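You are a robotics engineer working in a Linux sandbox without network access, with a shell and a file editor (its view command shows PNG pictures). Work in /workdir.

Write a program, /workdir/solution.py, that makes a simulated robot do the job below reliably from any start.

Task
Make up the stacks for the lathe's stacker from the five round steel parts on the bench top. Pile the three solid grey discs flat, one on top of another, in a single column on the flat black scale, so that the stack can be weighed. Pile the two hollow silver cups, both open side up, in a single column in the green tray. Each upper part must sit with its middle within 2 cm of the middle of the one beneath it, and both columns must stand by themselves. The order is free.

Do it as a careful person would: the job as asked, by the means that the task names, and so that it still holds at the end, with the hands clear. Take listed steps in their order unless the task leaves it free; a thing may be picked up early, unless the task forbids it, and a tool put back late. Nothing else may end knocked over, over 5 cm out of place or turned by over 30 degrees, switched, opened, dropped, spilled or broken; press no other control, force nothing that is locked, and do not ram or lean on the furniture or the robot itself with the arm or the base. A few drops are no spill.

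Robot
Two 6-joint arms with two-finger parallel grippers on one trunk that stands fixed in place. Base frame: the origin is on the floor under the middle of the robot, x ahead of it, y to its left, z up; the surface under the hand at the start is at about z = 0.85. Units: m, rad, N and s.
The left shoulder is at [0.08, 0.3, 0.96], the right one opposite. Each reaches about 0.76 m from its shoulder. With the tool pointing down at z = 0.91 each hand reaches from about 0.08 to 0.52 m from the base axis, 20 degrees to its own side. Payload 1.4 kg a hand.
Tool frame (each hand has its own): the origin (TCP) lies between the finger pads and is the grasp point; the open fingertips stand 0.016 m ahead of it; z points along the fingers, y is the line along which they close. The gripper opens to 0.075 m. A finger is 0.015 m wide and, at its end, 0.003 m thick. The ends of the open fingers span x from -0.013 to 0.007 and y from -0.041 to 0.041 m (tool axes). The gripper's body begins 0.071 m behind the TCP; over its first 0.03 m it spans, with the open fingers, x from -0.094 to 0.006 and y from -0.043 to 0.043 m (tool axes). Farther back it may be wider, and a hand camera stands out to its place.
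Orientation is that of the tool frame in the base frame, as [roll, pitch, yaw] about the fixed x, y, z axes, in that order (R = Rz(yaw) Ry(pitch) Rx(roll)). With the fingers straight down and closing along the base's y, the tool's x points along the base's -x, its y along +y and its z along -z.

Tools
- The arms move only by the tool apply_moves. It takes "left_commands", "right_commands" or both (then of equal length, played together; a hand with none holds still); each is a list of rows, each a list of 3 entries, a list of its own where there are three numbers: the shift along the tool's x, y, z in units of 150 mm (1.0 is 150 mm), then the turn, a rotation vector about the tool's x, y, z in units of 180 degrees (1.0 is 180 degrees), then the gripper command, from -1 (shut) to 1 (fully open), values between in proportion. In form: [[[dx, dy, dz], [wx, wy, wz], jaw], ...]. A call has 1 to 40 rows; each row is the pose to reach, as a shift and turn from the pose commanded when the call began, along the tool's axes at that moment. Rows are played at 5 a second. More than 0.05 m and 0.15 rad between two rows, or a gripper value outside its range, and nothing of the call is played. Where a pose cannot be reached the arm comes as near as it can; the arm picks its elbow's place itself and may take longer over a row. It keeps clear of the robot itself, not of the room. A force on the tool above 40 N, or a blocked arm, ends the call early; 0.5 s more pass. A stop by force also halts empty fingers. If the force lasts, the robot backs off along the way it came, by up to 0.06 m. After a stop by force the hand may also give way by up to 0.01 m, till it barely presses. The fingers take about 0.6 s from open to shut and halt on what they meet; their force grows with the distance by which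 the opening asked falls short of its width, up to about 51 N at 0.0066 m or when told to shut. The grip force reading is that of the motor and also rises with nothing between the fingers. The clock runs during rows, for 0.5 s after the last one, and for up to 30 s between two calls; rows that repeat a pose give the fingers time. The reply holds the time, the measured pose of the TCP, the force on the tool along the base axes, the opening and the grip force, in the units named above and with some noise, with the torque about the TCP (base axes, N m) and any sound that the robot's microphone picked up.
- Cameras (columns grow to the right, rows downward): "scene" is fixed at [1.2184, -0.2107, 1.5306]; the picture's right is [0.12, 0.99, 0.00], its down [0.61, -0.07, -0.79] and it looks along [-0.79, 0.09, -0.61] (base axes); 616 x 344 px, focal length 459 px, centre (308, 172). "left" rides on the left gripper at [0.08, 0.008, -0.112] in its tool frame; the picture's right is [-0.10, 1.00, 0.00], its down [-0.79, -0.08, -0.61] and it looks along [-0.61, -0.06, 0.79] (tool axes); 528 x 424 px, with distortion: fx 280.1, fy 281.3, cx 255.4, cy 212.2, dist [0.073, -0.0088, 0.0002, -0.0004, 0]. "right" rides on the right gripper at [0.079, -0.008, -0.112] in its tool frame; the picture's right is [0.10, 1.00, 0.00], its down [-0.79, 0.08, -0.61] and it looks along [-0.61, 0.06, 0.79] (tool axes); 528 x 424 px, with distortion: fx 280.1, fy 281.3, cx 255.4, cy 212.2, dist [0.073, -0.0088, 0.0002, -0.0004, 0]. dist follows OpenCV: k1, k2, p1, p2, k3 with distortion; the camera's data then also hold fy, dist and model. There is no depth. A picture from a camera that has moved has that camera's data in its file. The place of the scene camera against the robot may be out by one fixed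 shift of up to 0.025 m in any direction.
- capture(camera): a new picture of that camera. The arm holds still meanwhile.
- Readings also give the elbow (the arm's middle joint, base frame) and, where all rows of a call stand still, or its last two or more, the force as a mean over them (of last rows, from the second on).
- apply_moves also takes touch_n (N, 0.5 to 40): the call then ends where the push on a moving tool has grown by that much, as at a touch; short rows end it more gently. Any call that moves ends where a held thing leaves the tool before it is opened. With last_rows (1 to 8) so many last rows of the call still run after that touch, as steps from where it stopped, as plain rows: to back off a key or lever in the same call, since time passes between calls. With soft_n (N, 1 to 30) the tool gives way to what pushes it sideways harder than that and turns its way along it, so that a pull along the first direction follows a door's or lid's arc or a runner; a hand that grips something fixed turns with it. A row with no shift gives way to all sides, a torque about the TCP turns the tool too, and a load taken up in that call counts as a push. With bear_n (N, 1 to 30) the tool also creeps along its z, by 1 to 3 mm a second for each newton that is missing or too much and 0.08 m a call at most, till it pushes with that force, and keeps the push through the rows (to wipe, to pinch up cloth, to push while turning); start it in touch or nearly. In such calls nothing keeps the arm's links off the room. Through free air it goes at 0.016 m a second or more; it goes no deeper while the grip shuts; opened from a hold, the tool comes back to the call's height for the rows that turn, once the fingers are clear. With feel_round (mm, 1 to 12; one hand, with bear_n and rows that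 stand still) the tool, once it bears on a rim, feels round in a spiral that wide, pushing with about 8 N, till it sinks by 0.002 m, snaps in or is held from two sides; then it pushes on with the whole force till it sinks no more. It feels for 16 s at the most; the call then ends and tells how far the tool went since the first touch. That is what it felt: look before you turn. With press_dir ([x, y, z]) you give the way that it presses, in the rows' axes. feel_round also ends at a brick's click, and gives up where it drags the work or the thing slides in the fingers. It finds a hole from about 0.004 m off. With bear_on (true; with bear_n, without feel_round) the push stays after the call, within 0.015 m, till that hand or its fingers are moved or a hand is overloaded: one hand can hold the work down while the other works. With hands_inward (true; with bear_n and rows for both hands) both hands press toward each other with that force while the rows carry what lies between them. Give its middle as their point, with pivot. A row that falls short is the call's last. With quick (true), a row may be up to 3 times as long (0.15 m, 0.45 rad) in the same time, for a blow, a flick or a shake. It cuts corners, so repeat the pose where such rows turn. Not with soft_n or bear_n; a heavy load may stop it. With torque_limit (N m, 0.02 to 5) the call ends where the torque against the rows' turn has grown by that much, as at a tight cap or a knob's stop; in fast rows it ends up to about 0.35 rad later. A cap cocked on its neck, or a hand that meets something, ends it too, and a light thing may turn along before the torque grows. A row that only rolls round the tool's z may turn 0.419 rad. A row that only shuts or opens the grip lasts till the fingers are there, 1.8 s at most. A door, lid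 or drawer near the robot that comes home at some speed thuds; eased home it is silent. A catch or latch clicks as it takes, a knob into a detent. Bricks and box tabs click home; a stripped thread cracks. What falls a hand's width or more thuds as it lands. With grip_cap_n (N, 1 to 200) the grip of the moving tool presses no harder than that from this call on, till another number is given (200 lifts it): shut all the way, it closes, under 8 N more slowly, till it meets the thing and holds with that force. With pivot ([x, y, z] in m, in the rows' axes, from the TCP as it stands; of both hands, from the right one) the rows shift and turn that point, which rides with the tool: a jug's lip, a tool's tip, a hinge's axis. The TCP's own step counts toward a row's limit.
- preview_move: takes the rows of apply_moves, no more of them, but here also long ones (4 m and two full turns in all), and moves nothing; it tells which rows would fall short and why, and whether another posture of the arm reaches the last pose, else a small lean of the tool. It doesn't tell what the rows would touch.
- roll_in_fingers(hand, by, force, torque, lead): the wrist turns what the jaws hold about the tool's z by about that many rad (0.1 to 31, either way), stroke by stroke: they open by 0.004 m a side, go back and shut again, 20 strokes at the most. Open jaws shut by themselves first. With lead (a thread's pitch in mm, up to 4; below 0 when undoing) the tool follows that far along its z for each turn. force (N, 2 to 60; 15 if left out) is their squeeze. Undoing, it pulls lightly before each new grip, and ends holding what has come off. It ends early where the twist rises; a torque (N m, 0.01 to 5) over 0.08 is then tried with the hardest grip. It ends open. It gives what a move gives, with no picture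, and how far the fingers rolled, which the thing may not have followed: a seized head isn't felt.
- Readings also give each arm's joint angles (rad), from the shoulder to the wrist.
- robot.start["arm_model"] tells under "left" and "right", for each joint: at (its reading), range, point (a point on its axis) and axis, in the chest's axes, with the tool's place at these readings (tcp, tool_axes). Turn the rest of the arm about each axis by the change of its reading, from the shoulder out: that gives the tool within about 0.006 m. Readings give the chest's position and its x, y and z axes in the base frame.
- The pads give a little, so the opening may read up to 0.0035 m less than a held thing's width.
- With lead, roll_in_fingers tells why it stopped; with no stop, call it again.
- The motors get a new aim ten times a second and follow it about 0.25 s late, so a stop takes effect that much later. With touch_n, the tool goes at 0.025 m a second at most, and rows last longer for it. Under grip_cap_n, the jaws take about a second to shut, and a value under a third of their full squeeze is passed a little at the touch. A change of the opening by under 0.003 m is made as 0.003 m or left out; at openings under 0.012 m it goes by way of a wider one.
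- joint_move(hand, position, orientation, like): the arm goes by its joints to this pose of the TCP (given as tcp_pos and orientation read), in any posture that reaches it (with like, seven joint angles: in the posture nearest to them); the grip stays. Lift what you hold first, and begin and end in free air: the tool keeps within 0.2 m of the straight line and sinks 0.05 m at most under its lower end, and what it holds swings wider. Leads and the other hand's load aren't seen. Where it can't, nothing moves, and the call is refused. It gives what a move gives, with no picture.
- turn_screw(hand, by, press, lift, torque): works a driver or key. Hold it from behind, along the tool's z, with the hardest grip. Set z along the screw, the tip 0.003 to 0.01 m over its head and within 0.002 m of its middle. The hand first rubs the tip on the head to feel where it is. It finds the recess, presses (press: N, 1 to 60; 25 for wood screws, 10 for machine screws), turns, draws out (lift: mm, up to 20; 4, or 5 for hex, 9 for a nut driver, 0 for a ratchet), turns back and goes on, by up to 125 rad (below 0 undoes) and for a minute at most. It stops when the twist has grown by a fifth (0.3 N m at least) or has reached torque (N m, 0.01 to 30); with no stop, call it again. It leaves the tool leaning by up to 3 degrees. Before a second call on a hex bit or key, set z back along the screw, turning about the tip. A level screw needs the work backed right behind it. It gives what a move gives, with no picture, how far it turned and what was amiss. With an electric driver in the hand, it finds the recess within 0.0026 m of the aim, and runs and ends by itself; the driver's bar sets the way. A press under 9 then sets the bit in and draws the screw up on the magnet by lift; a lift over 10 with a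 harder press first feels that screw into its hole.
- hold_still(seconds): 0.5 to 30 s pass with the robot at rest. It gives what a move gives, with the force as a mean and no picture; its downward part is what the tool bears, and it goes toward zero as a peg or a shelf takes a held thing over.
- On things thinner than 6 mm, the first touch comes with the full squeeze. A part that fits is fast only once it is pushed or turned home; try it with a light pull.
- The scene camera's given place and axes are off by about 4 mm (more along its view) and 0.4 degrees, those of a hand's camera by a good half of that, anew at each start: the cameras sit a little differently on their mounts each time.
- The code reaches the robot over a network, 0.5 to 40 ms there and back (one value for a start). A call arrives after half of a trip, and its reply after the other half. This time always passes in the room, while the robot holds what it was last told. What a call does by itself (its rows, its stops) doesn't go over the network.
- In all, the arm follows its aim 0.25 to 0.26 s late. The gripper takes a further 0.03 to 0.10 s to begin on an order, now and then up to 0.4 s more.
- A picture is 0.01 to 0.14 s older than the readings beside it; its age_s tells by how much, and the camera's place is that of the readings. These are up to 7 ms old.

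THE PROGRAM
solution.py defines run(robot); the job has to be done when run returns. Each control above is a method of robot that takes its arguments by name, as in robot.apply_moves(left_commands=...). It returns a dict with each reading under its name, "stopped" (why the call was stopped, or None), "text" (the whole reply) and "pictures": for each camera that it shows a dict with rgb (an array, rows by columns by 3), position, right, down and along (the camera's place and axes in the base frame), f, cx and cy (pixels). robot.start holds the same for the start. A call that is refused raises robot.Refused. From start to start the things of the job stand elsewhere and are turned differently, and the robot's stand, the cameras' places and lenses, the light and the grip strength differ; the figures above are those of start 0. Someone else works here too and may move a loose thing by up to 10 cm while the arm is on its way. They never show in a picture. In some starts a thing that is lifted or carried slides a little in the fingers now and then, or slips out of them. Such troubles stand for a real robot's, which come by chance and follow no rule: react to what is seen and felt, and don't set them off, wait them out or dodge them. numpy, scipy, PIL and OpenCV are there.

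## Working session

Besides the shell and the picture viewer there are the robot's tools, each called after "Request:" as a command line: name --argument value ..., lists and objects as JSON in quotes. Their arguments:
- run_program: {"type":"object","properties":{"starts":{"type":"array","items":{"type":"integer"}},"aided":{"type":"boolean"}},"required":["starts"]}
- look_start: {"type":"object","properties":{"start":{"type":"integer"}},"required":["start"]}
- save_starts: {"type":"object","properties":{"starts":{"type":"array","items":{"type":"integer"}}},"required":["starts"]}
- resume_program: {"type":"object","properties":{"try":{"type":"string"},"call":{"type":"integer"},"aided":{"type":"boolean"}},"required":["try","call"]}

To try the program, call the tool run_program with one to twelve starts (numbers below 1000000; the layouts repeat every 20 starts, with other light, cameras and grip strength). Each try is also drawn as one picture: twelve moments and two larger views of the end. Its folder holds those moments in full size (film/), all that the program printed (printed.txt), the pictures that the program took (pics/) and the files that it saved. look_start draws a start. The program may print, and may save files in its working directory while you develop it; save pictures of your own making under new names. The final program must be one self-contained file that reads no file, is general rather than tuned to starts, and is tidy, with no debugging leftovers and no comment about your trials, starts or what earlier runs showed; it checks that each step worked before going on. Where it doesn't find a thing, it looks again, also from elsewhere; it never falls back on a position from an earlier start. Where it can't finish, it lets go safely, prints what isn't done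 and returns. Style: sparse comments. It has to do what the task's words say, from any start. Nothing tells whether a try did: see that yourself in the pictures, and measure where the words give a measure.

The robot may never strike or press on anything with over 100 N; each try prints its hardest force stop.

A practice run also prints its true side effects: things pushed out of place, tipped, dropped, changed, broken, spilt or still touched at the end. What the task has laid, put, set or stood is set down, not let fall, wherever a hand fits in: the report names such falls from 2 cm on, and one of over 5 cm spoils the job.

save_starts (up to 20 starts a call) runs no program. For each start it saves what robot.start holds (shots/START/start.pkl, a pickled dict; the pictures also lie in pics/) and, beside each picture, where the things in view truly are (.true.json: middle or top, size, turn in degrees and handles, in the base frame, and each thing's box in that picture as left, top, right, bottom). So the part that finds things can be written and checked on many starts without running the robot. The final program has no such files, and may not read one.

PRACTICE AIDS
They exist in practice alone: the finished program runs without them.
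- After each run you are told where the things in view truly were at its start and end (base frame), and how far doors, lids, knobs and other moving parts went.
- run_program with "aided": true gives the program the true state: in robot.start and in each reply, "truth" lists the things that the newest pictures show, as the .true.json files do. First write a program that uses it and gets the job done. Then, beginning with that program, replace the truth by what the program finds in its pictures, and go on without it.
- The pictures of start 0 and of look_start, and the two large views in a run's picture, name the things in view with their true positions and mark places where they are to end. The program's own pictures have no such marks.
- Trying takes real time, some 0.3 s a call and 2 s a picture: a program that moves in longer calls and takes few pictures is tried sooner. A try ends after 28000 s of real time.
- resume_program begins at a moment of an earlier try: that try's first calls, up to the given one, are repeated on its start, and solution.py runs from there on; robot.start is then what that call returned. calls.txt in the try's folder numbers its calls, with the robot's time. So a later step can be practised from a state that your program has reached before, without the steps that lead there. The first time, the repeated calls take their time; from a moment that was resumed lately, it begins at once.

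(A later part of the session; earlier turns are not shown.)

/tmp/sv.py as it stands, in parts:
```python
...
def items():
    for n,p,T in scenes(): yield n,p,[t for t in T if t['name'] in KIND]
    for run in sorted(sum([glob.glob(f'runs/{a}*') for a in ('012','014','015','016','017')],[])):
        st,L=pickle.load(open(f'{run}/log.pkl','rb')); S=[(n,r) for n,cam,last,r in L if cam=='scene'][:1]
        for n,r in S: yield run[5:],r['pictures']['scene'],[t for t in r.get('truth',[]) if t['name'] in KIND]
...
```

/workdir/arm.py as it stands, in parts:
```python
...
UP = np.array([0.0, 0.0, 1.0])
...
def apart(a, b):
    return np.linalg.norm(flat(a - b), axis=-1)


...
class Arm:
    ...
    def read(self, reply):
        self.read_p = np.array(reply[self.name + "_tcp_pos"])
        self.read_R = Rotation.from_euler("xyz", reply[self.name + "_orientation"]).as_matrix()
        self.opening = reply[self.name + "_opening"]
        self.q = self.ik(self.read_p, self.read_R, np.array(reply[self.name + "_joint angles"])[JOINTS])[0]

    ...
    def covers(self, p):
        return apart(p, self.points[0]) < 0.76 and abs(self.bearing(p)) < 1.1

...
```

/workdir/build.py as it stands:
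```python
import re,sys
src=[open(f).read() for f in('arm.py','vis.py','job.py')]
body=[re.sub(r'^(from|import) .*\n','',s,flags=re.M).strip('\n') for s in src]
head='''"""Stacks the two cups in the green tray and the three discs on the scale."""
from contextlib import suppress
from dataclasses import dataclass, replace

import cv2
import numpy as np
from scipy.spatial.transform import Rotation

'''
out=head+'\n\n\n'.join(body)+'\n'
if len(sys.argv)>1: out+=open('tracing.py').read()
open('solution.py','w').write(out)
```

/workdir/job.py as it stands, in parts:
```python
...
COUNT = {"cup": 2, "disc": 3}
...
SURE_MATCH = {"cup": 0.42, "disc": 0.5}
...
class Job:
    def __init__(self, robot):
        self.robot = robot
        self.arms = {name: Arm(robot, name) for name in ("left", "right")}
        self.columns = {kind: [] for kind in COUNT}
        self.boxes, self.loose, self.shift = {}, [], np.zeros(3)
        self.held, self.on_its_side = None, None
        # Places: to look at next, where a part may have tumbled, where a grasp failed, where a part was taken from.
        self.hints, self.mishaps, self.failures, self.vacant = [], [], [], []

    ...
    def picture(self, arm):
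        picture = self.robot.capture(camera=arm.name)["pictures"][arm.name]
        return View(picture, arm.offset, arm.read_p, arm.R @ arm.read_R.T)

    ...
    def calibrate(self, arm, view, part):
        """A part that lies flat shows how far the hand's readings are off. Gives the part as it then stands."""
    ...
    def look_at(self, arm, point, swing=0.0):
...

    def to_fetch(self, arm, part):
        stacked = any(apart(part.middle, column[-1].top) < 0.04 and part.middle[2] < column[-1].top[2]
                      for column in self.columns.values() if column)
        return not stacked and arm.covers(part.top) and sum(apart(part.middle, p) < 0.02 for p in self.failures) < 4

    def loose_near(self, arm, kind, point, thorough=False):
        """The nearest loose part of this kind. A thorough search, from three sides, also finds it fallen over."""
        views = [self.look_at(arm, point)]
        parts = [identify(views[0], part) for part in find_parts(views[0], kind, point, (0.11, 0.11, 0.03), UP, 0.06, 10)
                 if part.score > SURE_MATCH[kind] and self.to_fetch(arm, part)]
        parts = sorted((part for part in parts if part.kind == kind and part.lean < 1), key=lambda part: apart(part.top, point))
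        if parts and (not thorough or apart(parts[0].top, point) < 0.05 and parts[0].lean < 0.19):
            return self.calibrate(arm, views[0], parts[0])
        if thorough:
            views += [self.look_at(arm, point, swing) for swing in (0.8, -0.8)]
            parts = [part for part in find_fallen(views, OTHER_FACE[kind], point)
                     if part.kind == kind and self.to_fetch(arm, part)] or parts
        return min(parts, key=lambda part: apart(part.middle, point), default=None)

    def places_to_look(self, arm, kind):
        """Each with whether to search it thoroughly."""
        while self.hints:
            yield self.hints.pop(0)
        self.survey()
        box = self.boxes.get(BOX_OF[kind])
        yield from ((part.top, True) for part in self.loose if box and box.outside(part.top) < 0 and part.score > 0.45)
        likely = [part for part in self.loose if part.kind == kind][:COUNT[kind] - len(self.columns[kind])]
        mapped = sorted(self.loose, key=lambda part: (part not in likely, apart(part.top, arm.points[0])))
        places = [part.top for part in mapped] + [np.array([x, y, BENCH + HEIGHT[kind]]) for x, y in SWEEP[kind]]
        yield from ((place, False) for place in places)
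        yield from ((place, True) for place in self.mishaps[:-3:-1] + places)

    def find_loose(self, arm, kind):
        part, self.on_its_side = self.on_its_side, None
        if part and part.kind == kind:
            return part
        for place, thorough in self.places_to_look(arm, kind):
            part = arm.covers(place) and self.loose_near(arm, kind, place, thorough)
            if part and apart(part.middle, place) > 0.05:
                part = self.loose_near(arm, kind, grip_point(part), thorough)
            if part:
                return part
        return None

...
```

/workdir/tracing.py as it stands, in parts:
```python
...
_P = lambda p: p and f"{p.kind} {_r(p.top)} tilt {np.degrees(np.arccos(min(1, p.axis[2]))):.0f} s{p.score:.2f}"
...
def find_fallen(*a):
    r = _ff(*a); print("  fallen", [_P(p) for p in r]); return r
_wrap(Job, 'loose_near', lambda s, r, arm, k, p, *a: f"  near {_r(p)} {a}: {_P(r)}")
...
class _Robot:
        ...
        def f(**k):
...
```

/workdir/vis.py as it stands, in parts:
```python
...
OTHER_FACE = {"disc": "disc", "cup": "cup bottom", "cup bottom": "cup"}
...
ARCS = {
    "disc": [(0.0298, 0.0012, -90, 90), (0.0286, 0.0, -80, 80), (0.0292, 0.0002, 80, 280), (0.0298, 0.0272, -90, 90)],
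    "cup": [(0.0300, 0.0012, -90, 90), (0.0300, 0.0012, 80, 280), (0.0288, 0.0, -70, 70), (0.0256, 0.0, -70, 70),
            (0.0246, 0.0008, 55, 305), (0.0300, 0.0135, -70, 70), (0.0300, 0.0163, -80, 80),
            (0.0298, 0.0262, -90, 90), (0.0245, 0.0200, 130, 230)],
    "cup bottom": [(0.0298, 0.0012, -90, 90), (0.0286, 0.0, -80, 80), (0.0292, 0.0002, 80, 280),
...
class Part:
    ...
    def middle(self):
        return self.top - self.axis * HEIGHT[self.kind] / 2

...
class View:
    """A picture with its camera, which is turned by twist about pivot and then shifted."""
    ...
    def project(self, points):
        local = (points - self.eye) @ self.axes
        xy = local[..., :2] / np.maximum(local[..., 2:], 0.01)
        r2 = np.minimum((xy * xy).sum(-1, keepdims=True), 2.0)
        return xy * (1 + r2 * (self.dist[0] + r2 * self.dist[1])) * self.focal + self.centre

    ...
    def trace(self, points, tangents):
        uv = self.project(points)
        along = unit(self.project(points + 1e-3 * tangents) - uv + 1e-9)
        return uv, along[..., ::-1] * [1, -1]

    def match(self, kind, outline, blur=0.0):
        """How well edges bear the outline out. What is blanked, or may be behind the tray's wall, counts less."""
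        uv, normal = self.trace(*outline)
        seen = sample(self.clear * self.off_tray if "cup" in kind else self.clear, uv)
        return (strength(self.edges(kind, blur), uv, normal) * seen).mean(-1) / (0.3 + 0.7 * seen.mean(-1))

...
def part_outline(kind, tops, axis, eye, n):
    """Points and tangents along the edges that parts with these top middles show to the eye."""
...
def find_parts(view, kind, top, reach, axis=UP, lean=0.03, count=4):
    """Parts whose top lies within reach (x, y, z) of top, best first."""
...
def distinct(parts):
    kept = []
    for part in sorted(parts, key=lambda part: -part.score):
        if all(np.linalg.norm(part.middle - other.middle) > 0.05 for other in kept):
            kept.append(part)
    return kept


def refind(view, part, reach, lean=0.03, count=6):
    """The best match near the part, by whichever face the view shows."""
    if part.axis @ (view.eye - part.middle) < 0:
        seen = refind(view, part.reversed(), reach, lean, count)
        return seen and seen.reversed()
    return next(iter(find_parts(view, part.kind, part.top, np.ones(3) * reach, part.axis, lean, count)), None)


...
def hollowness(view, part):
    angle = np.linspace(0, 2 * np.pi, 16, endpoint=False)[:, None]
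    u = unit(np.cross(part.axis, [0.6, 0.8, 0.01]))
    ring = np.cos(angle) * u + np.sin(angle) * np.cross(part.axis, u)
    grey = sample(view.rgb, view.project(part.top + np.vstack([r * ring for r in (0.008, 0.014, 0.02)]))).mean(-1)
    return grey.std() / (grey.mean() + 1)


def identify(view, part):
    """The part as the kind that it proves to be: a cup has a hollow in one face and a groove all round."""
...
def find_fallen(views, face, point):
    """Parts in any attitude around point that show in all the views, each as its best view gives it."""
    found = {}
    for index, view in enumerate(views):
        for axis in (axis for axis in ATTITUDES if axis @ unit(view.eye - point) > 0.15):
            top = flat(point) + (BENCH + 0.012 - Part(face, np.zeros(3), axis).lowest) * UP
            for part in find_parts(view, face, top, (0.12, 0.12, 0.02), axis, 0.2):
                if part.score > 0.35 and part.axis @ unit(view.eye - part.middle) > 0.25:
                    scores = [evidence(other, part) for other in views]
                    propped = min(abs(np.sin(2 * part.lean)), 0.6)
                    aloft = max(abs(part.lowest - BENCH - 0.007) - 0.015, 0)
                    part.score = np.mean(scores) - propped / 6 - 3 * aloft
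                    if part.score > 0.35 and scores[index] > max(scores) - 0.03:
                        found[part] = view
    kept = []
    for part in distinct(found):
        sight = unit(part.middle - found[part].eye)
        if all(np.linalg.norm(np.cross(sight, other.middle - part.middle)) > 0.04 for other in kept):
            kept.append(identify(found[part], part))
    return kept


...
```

```bash
cd /workdir; grep -n "" runs/022_start27/trace.txt | sed -n 50,150p | cut -c1-240
```

```text
50:     mv r [0.447, -0.369, 0.863] err [0.0, -1.0, -0.0] rot 0 load 0.0 q2 2.40
51:    #41 capture right 
52:   spot cup [0.448, -0.37, 0.838] tilt 177 s0.42 d [2.0, -1.0, -1.0]
53:     mv r [0.448, -0.37, 0.88] err [-3.0, 1.0, -2.0] rot 1 load 2.8 q2 2.36
54:Trying again: the cup has to be laid flat first
55:     mv r [0.445, -0.368, 0.989] err [-2.0, 0.0, -3.0] rot 1 load 2.8 q2 2.06
56:     mv r [0.381, -0.348, 0.989] err [1.0, 1.0, -3.0] rot 1 load 2.8 q2 1.53
57:  carried to [0.448, -0.37, 0.85] tilt -38 swing 90 lean 88
58:     mv r [0.45, -0.359, 0.898] err [1.0, 0.0, 3.0] rot 1 load 2.8 q2 1.37
59:     mv r [0.45, -0.359, 0.898] err [-1.0, 1.0, -0.0] rot 1 load 2.8 q2 1.36
60:     mv r [0.45, -0.359, 0.885] err [1.0, 1.0, 0.0] rot 0 load 2.8 q2 1.39
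61:     mv r [0.451, -0.358, 0.885] err [1.0, -0.0, -2.0] rot 0 load 0.0 q2 1.39
62:     mv r [0.452, -0.358, 0.883] err [-0.0, -0.0, -0.0] rot 0 load -1.3 q2 1.39
63:     mv r [0.452, -0.358, 0.883] err [0.0, -0.0, 0.0] rot 0 load 0.0 q2 1.39
64:     mv r [0.452, -0.359, 0.925] err [2.0, -1.0, -2.0] rot 1 load 0.0 q2 1.30
65:     mv r [0.414, -0.354, 0.98] err [2.0, -1.0, -1.0] rot 1 load 0.0 q2 1.39
66:  plan tilt -16 rel 74 swing -88 clear 0.010 twist [0.0, 0.0, 0.0] dz 0.000 fr [0.9, 1.0, 1.0, 0.6, 1.5, 0.6]
67:#55 t=239.1 STOP stopped in row 30 (right hand): the force on the tool passed its limit at 40 N (the readings are from after the stop); the commanded pose is now the measured one
68:Trying again: stopped in row 30 (right hand): the force on the tool passed its limit at 40 N (the readings are from after the stop); the commanded pose is now the measured one
69:     mv r [0.314, -0.34, 0.98] err [-1.0, 1.0, 0.0] rot 0 load 0.0 q2 1.59
70:     mv r [0.37, -0.355, 0.998] err [-1.0, 0.0, -0.0] rot 0 load 0.0 q2 1.63
71:    #59 capture right [([0.447, -0.364, 0.88], 90), ([0.693, -0.206, 0.863], 0)]
72:     mv r [0.383, -0.416, 0.998] err [2.0, 1.0, -2.0] rot 0 load 0.0 q2 1.46
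73:    #61 capture right [([0.447, -0.364, 0.88], 90), ([0.693, -0.206, 0.863], 0)]
74:     mv r [0.404, -0.303, 0.998] err [-1.0, -3.0, 1.0] rot 0 load 0.0 q2 1.46
75:    #63 capture right [([0.447, -0.364, 0.88], 90), ([0.693, -0.206, 0.863], 0)]
76:  fallen []
77:  near [0.448, -0.37, 0.878] (True,): None
78:     mv r [0.24, -0.32, 1.04] err [0.0, 1.0, 2.0] rot 0 load 0.0 q2 1.86
79:    #66 capture scene [([0.477, 0.169, 0.864], 0), ([0.662, 0.159, 0.864], 0), ([0.611, 0.281, 0.864], 0), ([0.447, -0.364, 0.88], 90), ([0.693, -0.206, 0.863], 0)]
80: survey [('cup', [0.7, -0.22], 0.72), ('disc', [0.48, 0.15], 0.7), ('disc', [0.62, 0.26], 0.64), ('disc', [0.67, 0.14], 0.56)] [('scale', [0.541, 0.003], 0.78), ('tray', [0.491, -0.536], 0.73)]
81:     mv r [0.618, -0.232, 0.997] err [-3.0, -0.0, -0.0] rot 1 load 0.0 q2 0.77
82:    #68 capture right [([0.447, -0.364, 0.88], 90), ([0.693, -0.206, 0.863], 0)]
83:  near [0.698, -0.222, 0.877] (False,): cup [0.682, -0.21, 0.877] tilt 0 s0.52
84:  plan tilt 46 rel 46 swing 0 clear 0.016 twist [1.2, -3.1, -0.9] dz 0.000 fr [1.1, 1.0, 0.9, 0.4, 1.3, 1.2]
85:     mv r [0.682, -0.21, 0.916] err [1.0, 1.0, 2.0] rot 0 load 0.0 q2 0.66
86:    #70 capture right [([0.447, -0.364, 0.88], 90), ([0.693, -0.206, 0.863], 0)]
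87:   spot cup [0.698, -0.206, 0.867] tilt 1 s0.55 d [15.0, 4.0, -10.0]
88:  plan tilt 50 rel 50 swing 0 clear 0.016 twist [1.2, -3.9, -1.2] dz 0.009 fr [1.1, 1.0, 0.7, 0.4, 1.2, 0.9]
89:     mv r [0.699, -0.206, 0.916] err [-2.0, -1.0, -6.0] rot 1 load 0.0 q2 0.66
90:     mv r [0.699, -0.206, 0.916] err [2.0, 1.0, -2.0] rot 0 load 0.0 q2 0.66
91:    #73 capture right [([0.447, -0.364, 0.88], 90), ([0.693, -0.206, 0.863], 0)]
92:   spot cup [0.698, -0.205, 0.877] tilt 0 s0.55 d [-0.0, 0.0, 0.0]
93:     mv r [0.698, -0.205, 0.874] err [-0.0, 0.0, 2.0] rot 1 load 0.0 q2 0.88
94:    #75 capture right [([0.447, -0.364, 0.88], 90), ([0.693, -0.206, 0.863], 0)]
95:   spot cup [0.69, -0.207, 0.878] tilt 2 s0.36 d [-8.0, -1.0, 1.0]
96:     mv r [0.698, -0.205, 0.891] err [-3.0, -1.0, -3.0] rot 1 load 2.8 q2 0.85
97:     mv r [0.685, -0.208, 0.952] err [-3.0, -0.0, -5.0] rot 0 load 2.8 q2 0.76
98:     mv r [0.476, -0.531, 0.952] err [-0.0, 0.0, 7.0] rot 1 load 2.8 q2 1.42
99:  carried to [0.476, -0.523, 0.854] tilt 51 swing -60 lean 0
100:    #80 capture right [([0.447, -0.364, 0.88], 90), ([0.472, -0.53, 0.945], 5)]
101:   spot cup [0.475, -0.526, 0.961] tilt 2 s0.38 d [-0.0, -4.0, -1.0]
102:   grip [1.0, -0.0, -4.0] lean 2
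103:   box tray ([0.471, -0.543, 0.85], 0.26)
104:   base [0.471, -0.543, 0.854] shift [-0.02, -0.007, 0.0]
105:     mv r [0.472, -0.547, 0.896] err [-0.0, 1.0, -0.0] rot 0 load 2.8 q2 1.58
106:     mv r [0.472, -0.547, 0.883] err [0.0, -2.0, 1.0] rot 0 load 2.8 q2 1.60
107:     mv r [0.472, -0.549, 0.885] err [-0.0, 0.0, -2.0] rot 0 load 0.0 q2 1.60
108:     mv r [0.472, -0.548, 0.883] err [0.0, -0.0, -0.0] rot 0 load -1.3 q2 1.60
109:     mv r [0.472, -0.549, 0.883] err [0.0, -0.0, 0.0] rot 0 load 0.0 q2 1.60
110:     mv r [0.472, -0.548, 0.925] err [3.0, -2.0, -2.0] rot 1 load 0.0 q2 1.49
111:    #88 capture right [([0.47, -0.549, 0.867], 0), ([0.447, -0.364, 0.88], 90)]
112:   spot cup [0.471, -0.549, 0.882] tilt 5 s0.66 d [-0.0, -6.0, 1.0]
113:STACKED cup [0.471, -0.549, 0.882] tilt 0 s0.00
114:     mv r [0.475, -0.55, 0.99] err [3.0, -1.0, -2.0] rot 0 load 0.0 q2 1.27
115:     mv r [0.24, -0.32, 1.04] err [-2.0, -0.0, -1.0] rot 0 load 0.0 q2 1.87
116:    #92 capture scene [([0.477, 0.169, 0.864], 0), ([0.662, 0.159, 0.864], 0), ([0.611, 0.281, 0.864], 0), ([0.47, -0.549, 0.867], 0), ([0.447, -0.364, 0.88], 90)]
117: survey [('disc', [0.46, 0.14], 0.7), ('disc', [0.6, 0.26], 0.65), ('disc', [0.65, 0.13], 0.57)] [('scale', [0.521, -0.004], 0.78), ('tray', [0.471, -0.543], 0.73)]
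118:     mv r [0.41, 0.086, 0.998] err [-2.0, -1.0, 2.0] rot 0 load 0.0 q2 1.05
119:    #94 capture right [([0.47, -0.549, 0.867], 0), ([0.447, -0.364, 0.88], 90)]
120:  near [0.464, 0.145, 0.878] (False,): None
121:     mv r [0.487, 0.016, 0.998] err [1.0, 1.0, 0.0] rot 0 load 0.0 q2 0.91
122:    #96 capture right [([0.47, -0.549, 0.867], 0), ([0.447, -0.364, 0.88], 90)]
123:  near [0.648, 0.135, 0.878] (False,): None
124:     mv r [0.383, -0.093, 0.997] err [1.0, -0.0, -4.0] rot 0 load 0.0 q2 1.23
125:    #98 capture right [([0.47, -0.549, 0.867], 0), ([0.447, -0.364, 0.88], 90)]
126:  near [0.45, -0.05, 0.877] (False,): None
127:     mv r [0.538, -0.125, 0.997] err [2.0, -0.0, 2.0] rot 1 load 0.0 q2 0.78
128:    #100 capture right [([0.47, -0.549, 0.867], 0), ([0.447, -0.364, 0.88], 90)]
129:  near [0.66, -0.08, 0.877] (False,): None
130:     mv r [0.6, -0.265, 0.997] err [0.0, -1.0, 3.0] rot 0 load 0.0 q2 0.82
131:    #102 capture right [([0.47, -0.549, 0.867], 0), ([0.447, -0.364, 0.88], 90)]
132:  near [0.68, -0.26, 0.877] (False,): None
133:     mv r [0.371, -0.252, 0.997] err [-1.0, 0.0, -0.0] rot 0 load 0.0 q2 1.59
134:    #104 capture right [([0.47, -0.549, 0.867], 0), ([0.447, -0.364, 0.88], 90)]
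135:  near [0.45, -0.24, 0.877] (False,): None
136:     mv r [0.375, -0.413, 0.997] err [-3.0, 1.0, -2.0] rot 1 load 0.0 q2 1.51
137:    #106 capture right [([0.47, -0.549, 0.867], 0), ([0.447, -0.364, 0.88], 90)]
138:  near [0.45, -0.44, 0.877] (False,): None
139:     mv r [0.583, -0.439, 0.997] err [2.0, -1.0, 3.0] rot 1 load 0.0 q2 0.82
140:    #108 capture right [([0.47, -0.549, 0.867], 0), ([0.447, -0.364, 0.88], 90)]
141:  near [0.66, -0.46, 0.877] (False,): None
142:     mv r [0.442, 0.065, 0.997] err [-2.0, -3.0, -4.0] rot 0 load 0.0 q2 1.02
143:    #110 capture right [([0.47, -0.549, 0.867], 0), ([0.447, -0.364, 0.88], 90)]
144:  near [0.5, 0.12, 0.877] (False,): None
145:     mv r [0.37, -0.355, 0.998] err [1.0, -2.0, 1.0] rot 0 load 0.0 q2 1.57
146:    #112 capture right [([0.47, -0.549, 0.867], 0), ([0.447, -0.364, 0.88], 90)]
147:     mv r [0.383, -0.416, 0.998] err [1.0, -0.0, 1.0] rot 0 load 0.0 q2 1.40
148:    #114 capture right [([0.47, -0.549, 0.867], 0), ([0.447, -0.364, 0.88], 90)]
149:     mv r [0.404, -0.303, 0.998] err [-2.0, 1.0, 1.0] rot 0 load 0.0 q2 1.49
150:    #116 capture right [([0.47, -0.549, 0.867], 0), ([0.447, -0.364, 0.88], 90)]
```

View /workdir/runs/022_start27/film.png

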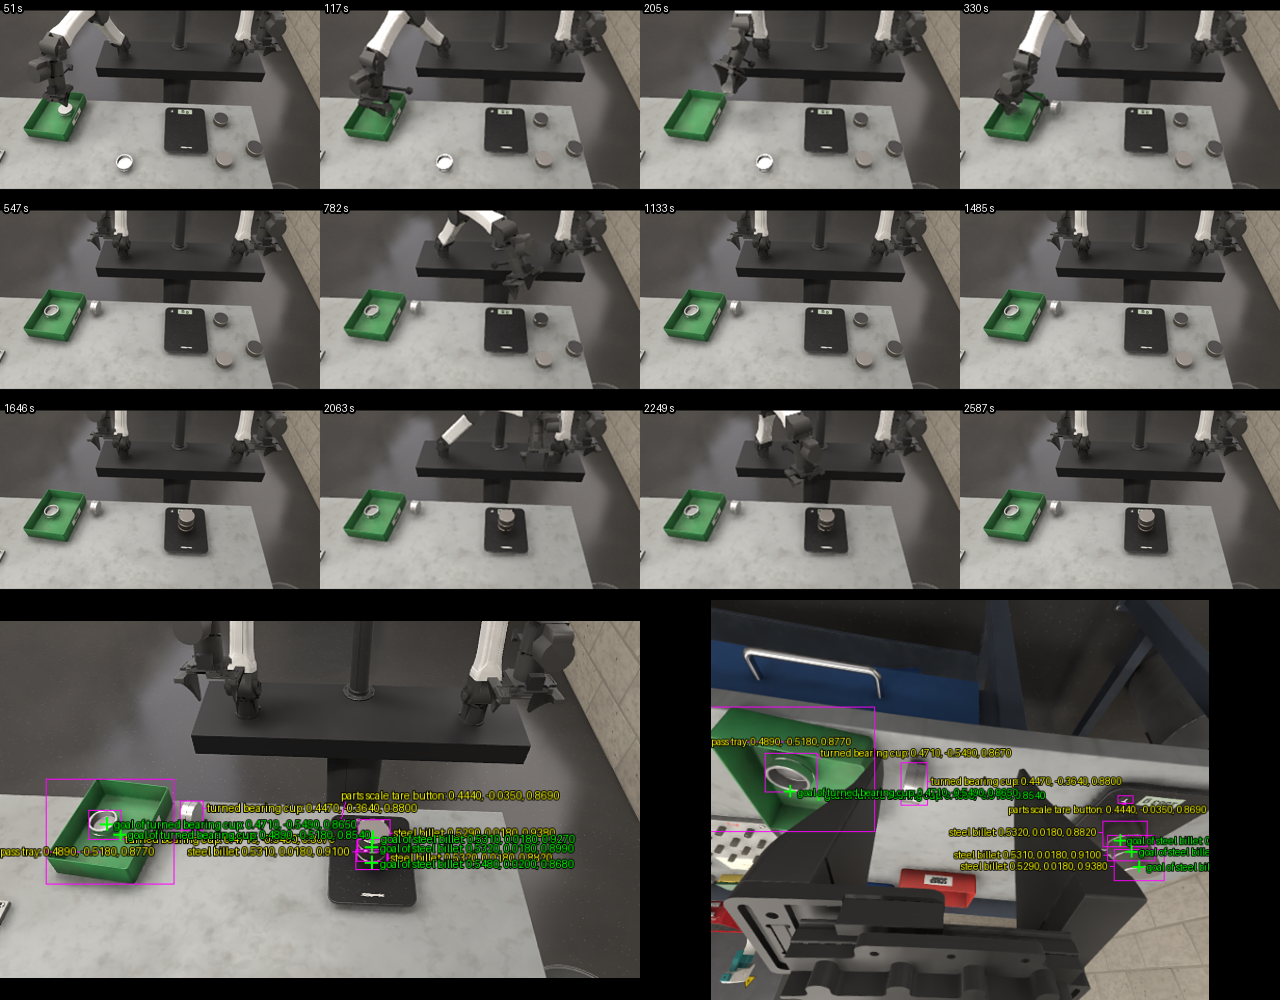

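```bash
cd /workdir; grep -c "fallen" runs/022_start27/trace.txt; grep -c capture runs/022_start27/trace.txt; grep "fallen \['" runs/022_start27/trace.txt | cut -c1-200; python - <<'E'
def sub(f,a,b):
    s=open(f).read(); assert s.count(a)==1,(f,a,s.count(a)); open(f,'w').write(s.replace(a,b))
sub('job.py','''        if part and part.kind == kind:
            return part
        for place''','''        if part and part.kind == kind:
            self.look_at(arm, part.top)
            return part
        for place''')
sub('job.py','''        if thorough:
            views +=''','''        if thorough and self.searches_left[kind]:
            self.searches_left[kind] -= 1
            views +=''')
sub('job.py','''        self.held, self.on_its_side = None, None
''','''        self.held, self.on_its_side = None, None
        self.searches_left = {kind: 16 for kind in COUNT}
''')
sub('job.py','''        yield from ((place, True) for place in self.mishaps[:-3:-1] + places)''','''        yield from ((place, True) for place in self.mishaps[:-3:-1] + places if self.searches_left[kind])''')
E
python build.py dev; python -c "import solution"; nproc; uptime
```

```text
38
240
  fallen ['cup [0.461, -0.48, 0.845] tilt 176 s0.65']
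  fallen ['cup [0.435, -0.365, 0.844] tilt 177 s0.55']
  fallen ['disc [0.483, 0.162, 0.88] tilt 1 s0.40']
  fallen ['cup [0.433, -0.376, 0.891] tilt 90 s0.35']
  fallen ['disc [0.483, 0.161, 0.88] tilt 0 s0.39']
  fallen ['disc [0.483, 0.161, 0.88] tilt 1 s0.40']
  fallen ['disc [0.438, -0.35, 0.891] tilt 90 s0.35']
  fallen ['disc [0.483, 0.162, 0.88] tilt 1 s0.39']
  fallen ['cup [0.432, -0.375, 0.892] tilt 90 s0.35']
  fallen ['cup [0.486, -0.542, 0.88] tilt 8 s0.51']
  fallen ['cup [0.489, -0.541, 0.879] tilt 6 s0.52']
2
 14:11:52 up 16:53,  0 users,  load average: 0.01, 0.17, 0.25
```

Request:
run_program --starts '[39,21,49,50]'

```text
start 39: the program ran to its end; ended at 581 s after 211 calls; force stops 0; side effects: none; picture: runs/023_start39/film.png
truly, at the start (base frame, m): steel billet middle [0.417, 0.212, 0.864], turned -140.0 degrees; parts scale pan top [0.548, 0.07, 0.868], turned -90.0 degrees; steel billet middle [0.699, 0.19, 0.864], turned 61.0 degrees; steel billet middle [0.465, 0.33, 0.864], turned -56.0 degrees; turned bearing cup middle [0.473, -0.179, 0.863], turned -165.0 degrees; pass tray top [0.531, -0.41, 0.854], turned -103.0 degrees; turned bearing cup middle [0.625, -0.161, 0.863], turned -102.0 degrees; pass tray middle [0.531, -0.41, 0.877], turned -103.0 degrees; parts scale middle [0.53, 0.07, 0.859], turned -90.0 degrees; left bench drawer middle [0.582, -0.474, 0.713], slid to 0.0 (shut 0.0, open 0.38)
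truly, at the end (base frame, m): steel billet middle [0.53, 0.068, 0.882], turned -121.0 degrees; parts scale pan top [0.548, 0.07, 0.868], turned -90.0 degrees; steel billet middle [0.529, 0.066, 0.91], turned 43.0 degrees; steel billet middle [0.527, 0.066, 0.938], turned -89.0 degrees; turned bearing cup middle [0.534, -0.414, 0.867], turned 158.0 degrees; pass tray top [0.531, -0.41, 0.854], turned -103.0 degrees; turned bearing cup middle [0.534, -0.415, 0.894], turned -107.0 degrees; pass tray middle [0.531, -0.41, 0.877], turned -103.0 degrees; parts scale tare button middle [0.444, 0.015, 0.869], slid to -0.0 (shut 0.0, open 0.002); parts scale middle [0.53, 0.07, 0.859], turned -90.0 degrees
truly, parts that move: left bench drawer slides from 0 (shut) to 380 (open) mm: 0 at the start, 0 to 0 on the way, 0 at the end; parts scale tare button slides from 0 (shut) to 2 (open) mm: -0 at the start, -0 to -0 on the way, -0 at the end
Trying again: the cup is not where it was
Both columns stand.

start 21: the simulator could not run this start; take another

start 49: the program ran to its end; ended at 261 s after 139 calls; force stops 0; side effects: none; picture: runs/023_start49/film.png
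truly, at the start (base frame, m): steel billet middle [0.415, 0.273, 0.864], turned 142.0 degrees; parts scale pan top [0.548, 0.12, 0.868], turned -90.0 degrees; steel billet middle [0.548, 0.273, 0.864], turned 42.0 degrees; steel billet middle [0.506, 0.39, 0.864], turned 106.0 degrees; turned bearing cup middle [0.473, -0.126, 0.863], turned 180.0 degrees; pass tray top [0.596, -0.407, 0.854], turned 32.0 degrees; turned bearing cup middle [0.627, -0.052, 0.863], turned 53.0 degrees; pass tray middle [0.596, -0.407, 0.877], turned 32.0 degrees; left bench drawer middle [0.582, -0.424, 0.713], slid to 0.0 (shut 0.0, open 0.38); parts scale middle [0.53, 0.12, 0.859], turned -90.0 degrees
truly, at the end (base frame, m): steel billet middle [0.529, 0.119, 0.882], turned 126.0 degrees; parts scale pan top [0.548, 0.12, 0.868], turned -90.0 degrees; steel billet middle [0.525, 0.119, 0.91], turned 72.0 degrees; steel billet middle [0.52, 0.121, 0.938], turned 23.0 degrees; turned bearing cup middle [0.596, -0.411, 0.867], turned 146.0 degrees; pass tray top [0.596, -0.407, 0.854], turned 32.0 degrees; turned bearing cup middle [0.597, -0.412, 0.894], turned 17.0 degrees; parts scale tare button middle [0.444, 0.065, 0.869], slid to -0.0 (shut 0.0, open 0.002); parts scale middle [0.53, 0.12, 0.859], turned -90.0 degrees; pass tray middle [0.596, -0.407, 0.877], turned 32.0 degrees
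truly, parts that move: left bench drawer slides from 0 (shut) to 380 (open) mm: 0 at the start, 0 to 0 on the way, 0 at the end; parts scale tare button slides from 0 (shut) to 2 (open) mm: -0 at the start, -0 to -0 on the way, -0 at the end
Both columns stand.

start 50: the program ran to its end; ended at 270 s after 145 calls; force stops 0; side effects: none; picture: runs/023_start50/film.png
truly, at the start (base frame, m): steel billet middle [0.44, 0.29, 0.864], turned 162.0 degrees; parts scale pan top [0.548, 0.02, 0.868], turned -90.0 degrees; steel billet middle [0.699, 0.204, 0.864], turned 154.0 degrees; steel billet middle [0.527, 0.186, 0.864], turned 64.0 degrees; turned bearing cup middle [0.477, -0.167, 0.863], turned 94.0 degrees; pass tray top [0.496, -0.441, 0.854], turned -14.0 degrees; turned bearing cup middle [0.656, -0.129, 0.863], turned -94.0 degrees; pass tray middle [0.496, -0.441, 0.877], turned -14.0 degrees; parts scale tare button middle [0.444, -0.035, 0.869], slid to -0.0 (shut 0.0, open 0.002); parts scale middle [0.53, 0.02, 0.859], turned -90.0 degrees; left bench drawer middle [0.582, -0.524, 0.713], slid to 0.0 (shut 0.0, open 0.38)
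truly, at the end (base frame, m): steel billet middle [0.531, 0.018, 0.882], turned 134.0 degrees; parts scale pan top [0.548, 0.02, 0.868], turned -90.0 degrees; steel billet middle [0.528, 0.018, 0.91], turned 47.0 degrees; steel billet middle [0.528, 0.016, 0.938], turned 130.0 degrees; turned bearing cup middle [0.494, -0.442, 0.867], turned 35.0 degrees; pass tray top [0.496, -0.441, 0.854], turned -14.0 degrees; turned bearing cup middle [0.493, -0.442, 0.894], turned -128.0 degrees; pass tray middle [0.496, -0.441, 0.877], turned -14.0 degrees; parts scale tare button middle [0.444, -0.035, 0.869], slid to -0.0 (shut 0.0, open 0.002)
truly, parts that move: parts scale tare button slides from 0 (shut) to 2 (open) mm: -0 at the start, -0 to -0 on the way, -0 at the end; left bench drawer slides from 0 (shut) to 380 (open) mm: 0 at the start, 0 to 0 on the way, 0 at the end
Trying again: the cup is not where it was
Both columns stand.
```

```bash
cd /workdir; grep -v "     mv\|capture" runs/023_start39/trace.txt | cut -c1-260 | head -70
```

```text
 survey [('disc', [0.44, 0.32], 0.52), ('disc', [0.67, 0.18], 0.49), ('cup', [0.45, -0.19], 0.42), ('disc', [0.39, 0.2], 0.42), ('cup', [0.6, -0.17], 0.4)] [('scale', [0.504, 0.064], 0.81), ('tray', [0.508, -0.417], 0.76)]
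  near [0.45, -0.189, 0.878] (False,): cup [0.467, -0.185, 0.877] tilt 0 s0.45
  plan tilt 22 rel 22 swing 0 clear 0.015 twist [3.3, 2.9, -0.8] dz 0.000 fr [0.8, 0.9, 0.9, 0.8, 1.1, 1.1]
   spot cup [0.474, -0.179, 0.876] tilt 1 s0.45 d [7.0, 7.0, -1.0]
   spot cup [0.472, -0.177, 0.879] tilt 1 s0.51 d [-2.0, 1.0, 2.0]
  carried to [0.525, -0.414, 0.854] tilt 22 swing 0 lean 0
   spot cup [0.523, -0.415, 0.954] tilt 1 s0.61 d [-0.0, -1.0, -3.0]
   grip [3.0, -1.0, -1.0] lean 1
   box tray ([0.534, -0.418, 0.85], 0.49)
   base [0.534, -0.418, 0.854] shift [0.025, -0.001, 0.0]
   spot cup [0.533, -0.418, 0.883] tilt 1 s0.68 d [-0.0, 0.0, 2.0]
STACKED cup [0.533, -0.418, 0.883] tilt 0 s0.00
 survey [('disc', [0.47, 0.32], 0.53), ('disc', [0.7, 0.17], 0.5), ('disc', [0.42, 0.2], 0.42), ('cup', [0.63, -0.17], 0.39)] [('scale', [0.53, 0.062], 0.81), ('tray', [0.534, -0.418], 0.76)]
  near [0.628, -0.171, 0.878] (False,): cup [0.62, -0.165, 0.877] tilt 0 s0.45
  plan tilt 34 rel 34 swing 0 clear 0.015 twist [2.4, 2.6, -1.2] dz -0.002 fr [0.6, 0.8, 0.6, 0.5, 1.1, 1.1]
   spot None d None
Trying again: the cup is not where it was
  near [0.62, -0.165, 0.874] (np.False_,): cup [0.67, -0.194, 0.877] tilt 0 s0.52
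  near [0.67, -0.194, 0.874] (np.False_,): cup [0.676, -0.194, 0.877] tilt 0 s0.54
  plan tilt 46 rel 46 swing -15 clear 0.016 twist [0.8, 2.0, -0.4] dz -0.002 fr [0.6, 1.3, 1.5, 0.7, 0.9, 0.8]
   spot cup [0.674, -0.19, 0.881] tilt 1 s0.55 d [-2.0, 4.0, 4.0]
   spot cup [0.672, -0.189, 0.877] tilt 1 s0.46 d [-2.0, 1.0, 0.0]
  carried to [0.533, -0.418, 0.883] tilt 46 swing 0 lean 0
   spot cup [0.537, -0.419, 0.955] tilt 2 s0.38 d [0.0, -1.0, -1.0]
   grip [1.0, -1.0, -3.0] lean 2
   spot cup [0.533, -0.418, 0.881] tilt 1 s0.56 d [-0.0, -0.0, -1.0]
   base [0.533, -0.418, 0.881] shift [0.018, 0.004, 0.0]
   spot cup [0.532, -0.418, 0.907] tilt 1 s0.71 d [-1.0, -0.0, -1.0]
STACKED cup [0.532, -0.418, 0.907] tilt 0 s0.00
 survey [('disc', [0.46, 0.32], 0.52), ('disc', [0.69, 0.18], 0.5), ('disc', [0.41, 0.2], 0.41)] [('scale', [0.522, 0.067], 0.82), ('tray', [0.526, -0.413], 0.76)]
  near [0.412, 0.204, 0.878] (False,): disc [0.414, 0.207, 0.878] tilt 0 s0.65
  plan tilt 22 rel 22 swing -30 clear 0.016 twist [1.2, 4.6, -0.3] dz 0.000 fr [0.9, 1.0, 1.1, 0.8, 1.0, 1.0]
   spot disc [0.422, 0.21, 0.881] tilt 2 s0.66 d [8.0, 2.0, 3.0]
   spot disc [0.421, 0.207, 0.878] tilt 2 s0.69 d [-1.0, -2.0, 0.0]
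   spot disc [0.422, 0.205, 0.878] tilt 1 s0.66 d [0.0, -1.0, 0.0]
  carried to [0.525, 0.07, 0.868] tilt 23 swing 0 lean 0
   spot disc [0.525, 0.069, 0.929] tilt 1 s0.61 d [-1.0, -0.0, -6.0]
   grip [0.0, -1.0, 2.0] lean 1
   box scale ([0.532, 0.058, 0.853], 0.54)
   base [0.532, 0.058, 0.868] shift [0.028, -0.005, 0.0]
   spot disc [0.533, 0.056, 0.899] tilt 1 s0.66 d [1.0, -2.0, 3.0]
STACKED disc [0.533, 0.056, 0.899] tilt 0 s0.00
 survey [('disc', [0.47, 0.31], 0.52), ('disc', [0.7, 0.17], 0.49)] [('scale', [0.532, 0.058], 0.82), ('tray', [0.536, -0.422], 0.76)]
  near [0.469, 0.312, 0.878] (False,): None
  near [0.702, 0.171, 0.878] (False,): disc [0.701, 0.176, 0.878] tilt 0 s0.52
  plan tilt 50 rel 50 swing 0 clear 0.017 twist [3.3, 3.5, -1.6] dz -0.003 fr [0.9, 1.0, 0.9, 0.8, 1.2, 0.6]
   spot disc [0.702, 0.186, 0.888] tilt 0 s0.56 d [0.0, 10.0, 10.0]
   spot disc [0.702, 0.184, 0.878] tilt 0 s0.58 d [-0.0, -2.0, -0.0]
   spot disc [0.703, 0.183, 0.879] tilt 4 s0.59 d [1.0, -1.0, 1.0]
  carried to [0.533, 0.056, 0.899] tilt 53 swing 0 lean 0
   spot disc [0.531, 0.059, 0.96] tilt 2 s0.60 d [-2.0, 1.0, -2.0]
   grip [2.0, -0.0, 0.0] lean 2
   spot disc [0.533, 0.059, 0.898] tilt 2 s0.68 d [0.0, 3.0, -1.0]
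   base [0.533, 0.059, 0.898] shift [0.028, 0.0, 0.0]
   spot disc [0.531, 0.059, 0.923] tilt 1 s0.57 d [-2.0, -0.0, -3.0]
STACKED disc [0.531, 0.059, 0.923] tilt 0 s0.00
 survey [('disc', [0.47, 0.32], 0.53)] [('scale', [0.532, 0.063], 0.82), ('tray', [0.536, -0.417], 0.76)]
  near [0.47, 0.317, 0.878] (False,): None
  near [0.45, 0.22, 0.878] (False,): None
  near [0.66, 0.2, 0.878] (False,): None
  near [0.68, 0.38, 0.878] (False,): None
  near [0.45, 0.42, 0.878] (False,): disc [0.45, 0.337, 0.878] tilt 0 s0.64
  near [0.45, 0.337, 0.875] (False,): None
  near [0.45, 0.02, 0.878] (False,): None
  near [0.64, 0.02, 0.878] (False,): None
  near [0.45, -0.15, 0.878] (False,): None
  fallen ['cup [0.466, 0.331, 0.84] tilt 179 s0.64']
  near [0.47, 0.317, 0.878] (True,): None
  fallen ['cup [0.465, 0.322, 0.846] tilt 176 s0.50']
  near [0.45, 0.22, 0.878] (True,): None
```

```bash
cd /workdir; grep -n "capture\|near\|fallen" runs/023_start39/trace.txt | sed -n 38,100p | cut -c1-140 | head -60; ls runs/023_start39/pics | head -80 | tr '\n' ' '
```

```text
168:    #126 capture scene 
171:    #128 capture left 
172:  near [0.47, 0.317, 0.878] (False,): None
174:    #130 capture left 
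175:  near [0.45, 0.22, 0.878] (False,): None
177:    #132 capture left 
178:  near [0.66, 0.2, 0.878] (False,): None
180:    #134 capture left 
181:  near [0.68, 0.38, 0.878] (False,): None
183:    #136 capture left 
184:  near [0.45, 0.42, 0.878] (False,): disc [0.45, 0.337, 0.878] tilt 0 s0.64
186:    #138 capture left 
187:  near [0.45, 0.337, 0.875] (False,): None
189:    #140 capture left 
190:  near [0.45, 0.02, 0.878] (False,): None
192:    #142 capture left 
193:  near [0.64, 0.02, 0.878] (False,): None
195:    #144 capture left 
196:  near [0.45, -0.15, 0.878] (False,): None
198:    #146 capture left 
200:    #148 capture left 
202:    #150 capture left 
203:  fallen ['cup [0.466, 0.331, 0.84] tilt 179 s0.64']
204:  near [0.47, 0.317, 0.878] (True,): None
206:    #152 capture left 
208:    #154 capture left 
210:    #156 capture left 
211:  fallen ['cup [0.465, 0.322, 0.846] tilt 176 s0.50']
212:  near [0.45, 0.22, 0.878] (True,): None
214:    #158 capture left 
216:    #160 capture left 
218:    #162 capture left 
219:  fallen []
220:  near [0.66, 0.2, 0.878] (True,): None
222:    #164 capture left 
224:    #166 capture left 
226:    #168 capture left 
227:  fallen []
228:  near [0.68, 0.38, 0.878] (True,): None
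230:    #170 capture left 
232:    #172 capture left 
234:    #174 capture left 
235:  fallen ['cup [0.462, 0.327, 0.848] tilt 175 s0.58']
236:  near [0.45, 0.42, 0.878] (True,): disc [0.465, 0.332, 0.861] tilt 2 s0.64
238:    #176 capture left 
240:    #178 capture left 
242:    #180 capture left 
243:  fallen ['disc [0.463, 0.338, 0.861] tilt 1 s0.60']
244:  near [0.465, 0.332, 0.858] (True,): disc [0.463, 0.338, 0.861] tilt 1 s0.60
247:    #182 capture left 
250:    #184 capture left 
253:    #186 capture left 
260:    #192 capture left 
271:    #200 capture left 
275:    #203 capture scene 
278:    #205 capture right 
283:    #209 capture left 
000_left.json 000_left.png 000_right.json 000_right.png 000_scene.json 000_scene.png 011_scene.json 011_scene.png 013_right.json 013_right.png 017_right.json 017_right.png 019_right.json 019_right.png 026_right.json 026_right.png 036_right.json 036_right.png 041_scene.json 041_scene.png 043_right.json 043_right.png 046_right.json 046_right.png 049_right.json 049_right.png 052_right.json 052_right.png 057_right.json 057_right.png 059_right.json 059_right.png 066_right.json 066_right.png 078_right.json 078_right.png 083_scene.json 083_scene.png 085_left.json 085_left.png 089_left.json 089_left.png 091_left.json 091_left.png 093_left.json 093_left.png 100_left.json 100_left.png 109_left.json 109_left.png 114_scene.json 114_scene.png 116_left.json 116_left.png 118_left.json 118_left.png 123_left.json 123_left.png 127_left.json 127_left.png 129_left.json 129_left.png 136_left.json 136_left.png 147_left.json 147_left.png 151_scene.json 151_scene.png 153_left.json 153_left.png 155_left.json 155_left.png 157_left.json 157_left.png 160_left.json 160_left.png 162_left.json 162_left.png 164_left.json 164_left.png 
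```

```bash
cd /workdir; python - <<'E'
import pickle,cv2,numpy as np
from vis import *
st,L=pickle.load(open('runs/023_start39/log.pkl','rb'))
ims=[]
for n,c,last,r in L:
    if n in (128,136,138,146,148,150):
        p=r['pictures'][c]; v=View(p)
        P=find_parts(v,'disc',np.array([.465,.33,.878]),(.11,.11,.03),UP,.06,10)[0]
        fits=[refind(v,replace(P,kind=k),.025,.06) for k in ARCS]
        s=[v.match('cup',part_outline(f.kind,f.top,f.axis,v.eye,24)) for f in fits]
        print(n,np.round(s,2),round(s[2]/s[0],2),round(hollowness(v,fits[0]),3))
        u=v.project(P.middle).astype(int); im=cv2.copyMakeBorder(p['rgb'],70,70,70,70,0)[u[1]:u[1]+140,u[0]:u[0]+140]
        ims.append(cv2.resize(im,None,fx=2.5,fy=2.5,interpolation=cv2.INTER_CUBIC))
cv2.imwrite('v/t.png',np.vstack([np.hstack(ims[:3]),np.hstack(ims[3:])])[...,::-1])
E
```

```text
128 [0.62 0.47 0.58] 0.93 0.057
136 [0.65 0.43 0.51] 0.78 0.033
138 [0.64 0.44 0.56] 0.87 0.047
146 [0.64 0.45 0.58] 0.9 0.052
148 [0.65 0.47 0.6 ] 0.92 0.031
150 [0.7  0.44 0.55] 0.79 0.011
```

View /workdir/v/t.png

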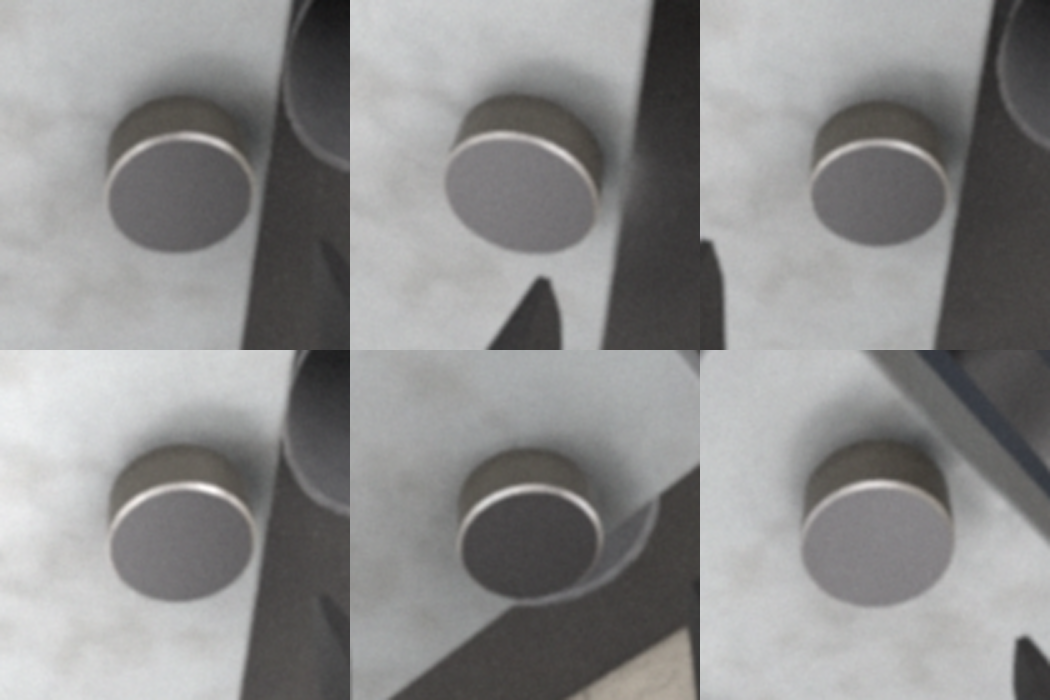

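```bash
cd /workdir; python - <<'E'
def sub(f,a,b):
    s=open(f).read(); assert s.count(a)==1,(f,a,s.count(a)); open(f,'w').write(s.replace(a,b))
sub('vis.py','''    """Parts in any attitude around point that show in all the views, each as its best view gives it."""''','''    """Parts in any attitude around point that show in all the views, each with the view that shows it best."""''')
sub('vis.py','''            kept.append(identify(found[part], part))
    return kept
''','''            kept.append(part)
    return [(found[part], part) for part in kept]
''')
sub('job.py','''    def to_fetch(self, arm, part):
        stacked = any(apart(part.middle, column[-1].top) < 0.04 and part.middle[2] < column[-1].top[2]
                      for column in self.columns.values() if column)
        return not stacked and arm.covers(part.top) and sum(apart(part.middle, p) < 0.02 for p in self.failures) < 4
''','''    def to_fetch(self, arm, part):
        stacked = any(apart(part.middle, column[-1].top) < 0.04 and part.middle[2] < column[-1].top[2]
                      for column in self.columns.values() if column)
        failures = sum(apart(part.middle, place) < 0.02 for place in self.failures)
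        return not stacked and arm.covers(part.top) and failures < 4

    def wanted(self, arm, kind, point, sightings):
        """Of these (view, part) pairs, the loose parts of this kind, nearest first."""
        only_discs = kind == "disc" and len(self.columns["cup"]) == COUNT["cup"]
        parts = [part if only_discs else identify(view, part) for view, part in sightings if self.to_fetch(arm, part)]
        return sorted((part for part in parts if part.kind == kind), key=lambda part: apart(part.middle, point))
''')
s=open('job.py').read()
a=s.index('        views = [self.look_at(arm, point)]'); b=s.index('    def places_to_look')
s=s[:a]+'''        view = self.look_at(arm, point)
        matches = find_parts(view, kind, point, (0.11, 0.11, 0.03), UP, 0.06, 10)
        parts = self.wanted(arm, kind, point, [(view, part) for part in matches if part.score > SURE_MATCH[kind]])
        part = next((part for part in parts if part.lean < 1), None)
        if part and (not thorough or apart(part.top, point) < 0.05 and part.lean < 0.19):
            return self.calibrate(arm, view, part)
        if thorough and self.searches_left[kind]:
            self.searches_left[kind] -= 1
            views = [view] + [self.look_at(arm, point, swing) for swing in (0.8, -0.8)]
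            return next(iter(self.wanted(arm, kind, point, find_fallen(views, OTHER_FACE[kind], point))), part)
        return part

'''+s[b:]
open('job.py','w').write(s)
sub('tracing.py','[_P(p) for p in r]); return r','[_P(p) for _, p in r]); return r')
E
python build.py dev; python -c "import solution"; awk 'length>120{print FILENAME": "FNR": "length}' arm.py vis.py job.py; for s in 49 50; do grep "near\|fallen\|Trying" runs/023_start$s/trace.txt | cut -c1-140; echo; done
```

```text
arm.py: 116: 122
arm.py: 171: 121
vis.py: 255: 121
vis.py: 264: 123
job.py: 52: 121
job.py: 447: 129
  near [0.509, -0.117, 0.877] (False,): cup [0.479, -0.126, 0.877] tilt 0 s0.51
  near [0.637, -0.061, 0.877] (False,): cup [0.628, -0.049, 0.877] tilt 0 s0.42
  near [0.422, 0.271, 0.878] (False,): disc [0.407, 0.275, 0.878] tilt 0 s0.71
  near [0.505, 0.382, 0.878] (False,): disc [0.502, 0.398, 0.878] tilt 0 s0.71
  near [0.544, 0.266, 0.878] (False,): disc [0.539, 0.278, 0.878] tilt 0 s0.60

  near [0.491, -0.181, 0.877] (False,): cup [0.472, -0.166, 0.877] tilt 0 s0.49
Trying again: the cup is not where it was
  near [0.472, -0.166, 0.874] (np.False_,): cup [0.439, -0.227, 0.877] tilt 0 s0.61
  near [0.439, -0.227, 0.874] (np.False_,): cup [0.439, -0.233, 0.877] tilt 0 s0.51
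  near [0.657, -0.131, 0.877] (False,): cup [0.659, -0.122, 0.877] tilt 0 s0.43
  near [0.444, 0.292, 0.878] (False,): disc [0.439, 0.288, 0.878] tilt 0 s0.73
  near [0.529, 0.171, 0.878] (False,): disc [0.524, 0.178, 0.878] tilt 0 s0.71
  near [0.694, 0.196, 0.878] (False,): disc [0.699, 0.197, 0.878] tilt 0 s0.53
```

```bash
cd /workdir; python - <<'E'
import glob,re,numpy as np
S={'cup':[],'disc':[]}; none=[]
for f in sorted(glob.glob('runs/0*/trace.txt')):
    if int(f[5:8])<10: continue
    prev=''
    for l in open(f):
        if l.startswith(' survey'): prev='s'
        m=re.match(r'  near .*: (cup|disc|None)(?:.* s([\d.]+))?',l)
        if m and prev=='s':
            if m[1]=='None': none.append(f[5:16])
            else: S[m[1]].append(float(m[2]))
            prev=''
for k,v in S.items(): print(k,len(v),np.round(np.percentile(v,[0,2,5,10,25,50,90]),2))
from collections import Counter; print(Counter(none))
E
```

```text
cup 121 [0.33 0.35 0.37 0.41 0.45 0.48 0.58]
disc 135 [0.43 0.47 0.51 0.53 0.59 0.66 0.74]
Counter({'017_start39': 22, '022_start27': 8, '020_start27': 6, '012_start24': 3, '016_start31': 3, '016_start37': 3, '019_start33': 3, '021_start27': 3, '016_start27': 2, '023_start39': 2, '012_start20': 1, '016_start23': 1, '016_start33': 1, '016_start38': 1})
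```

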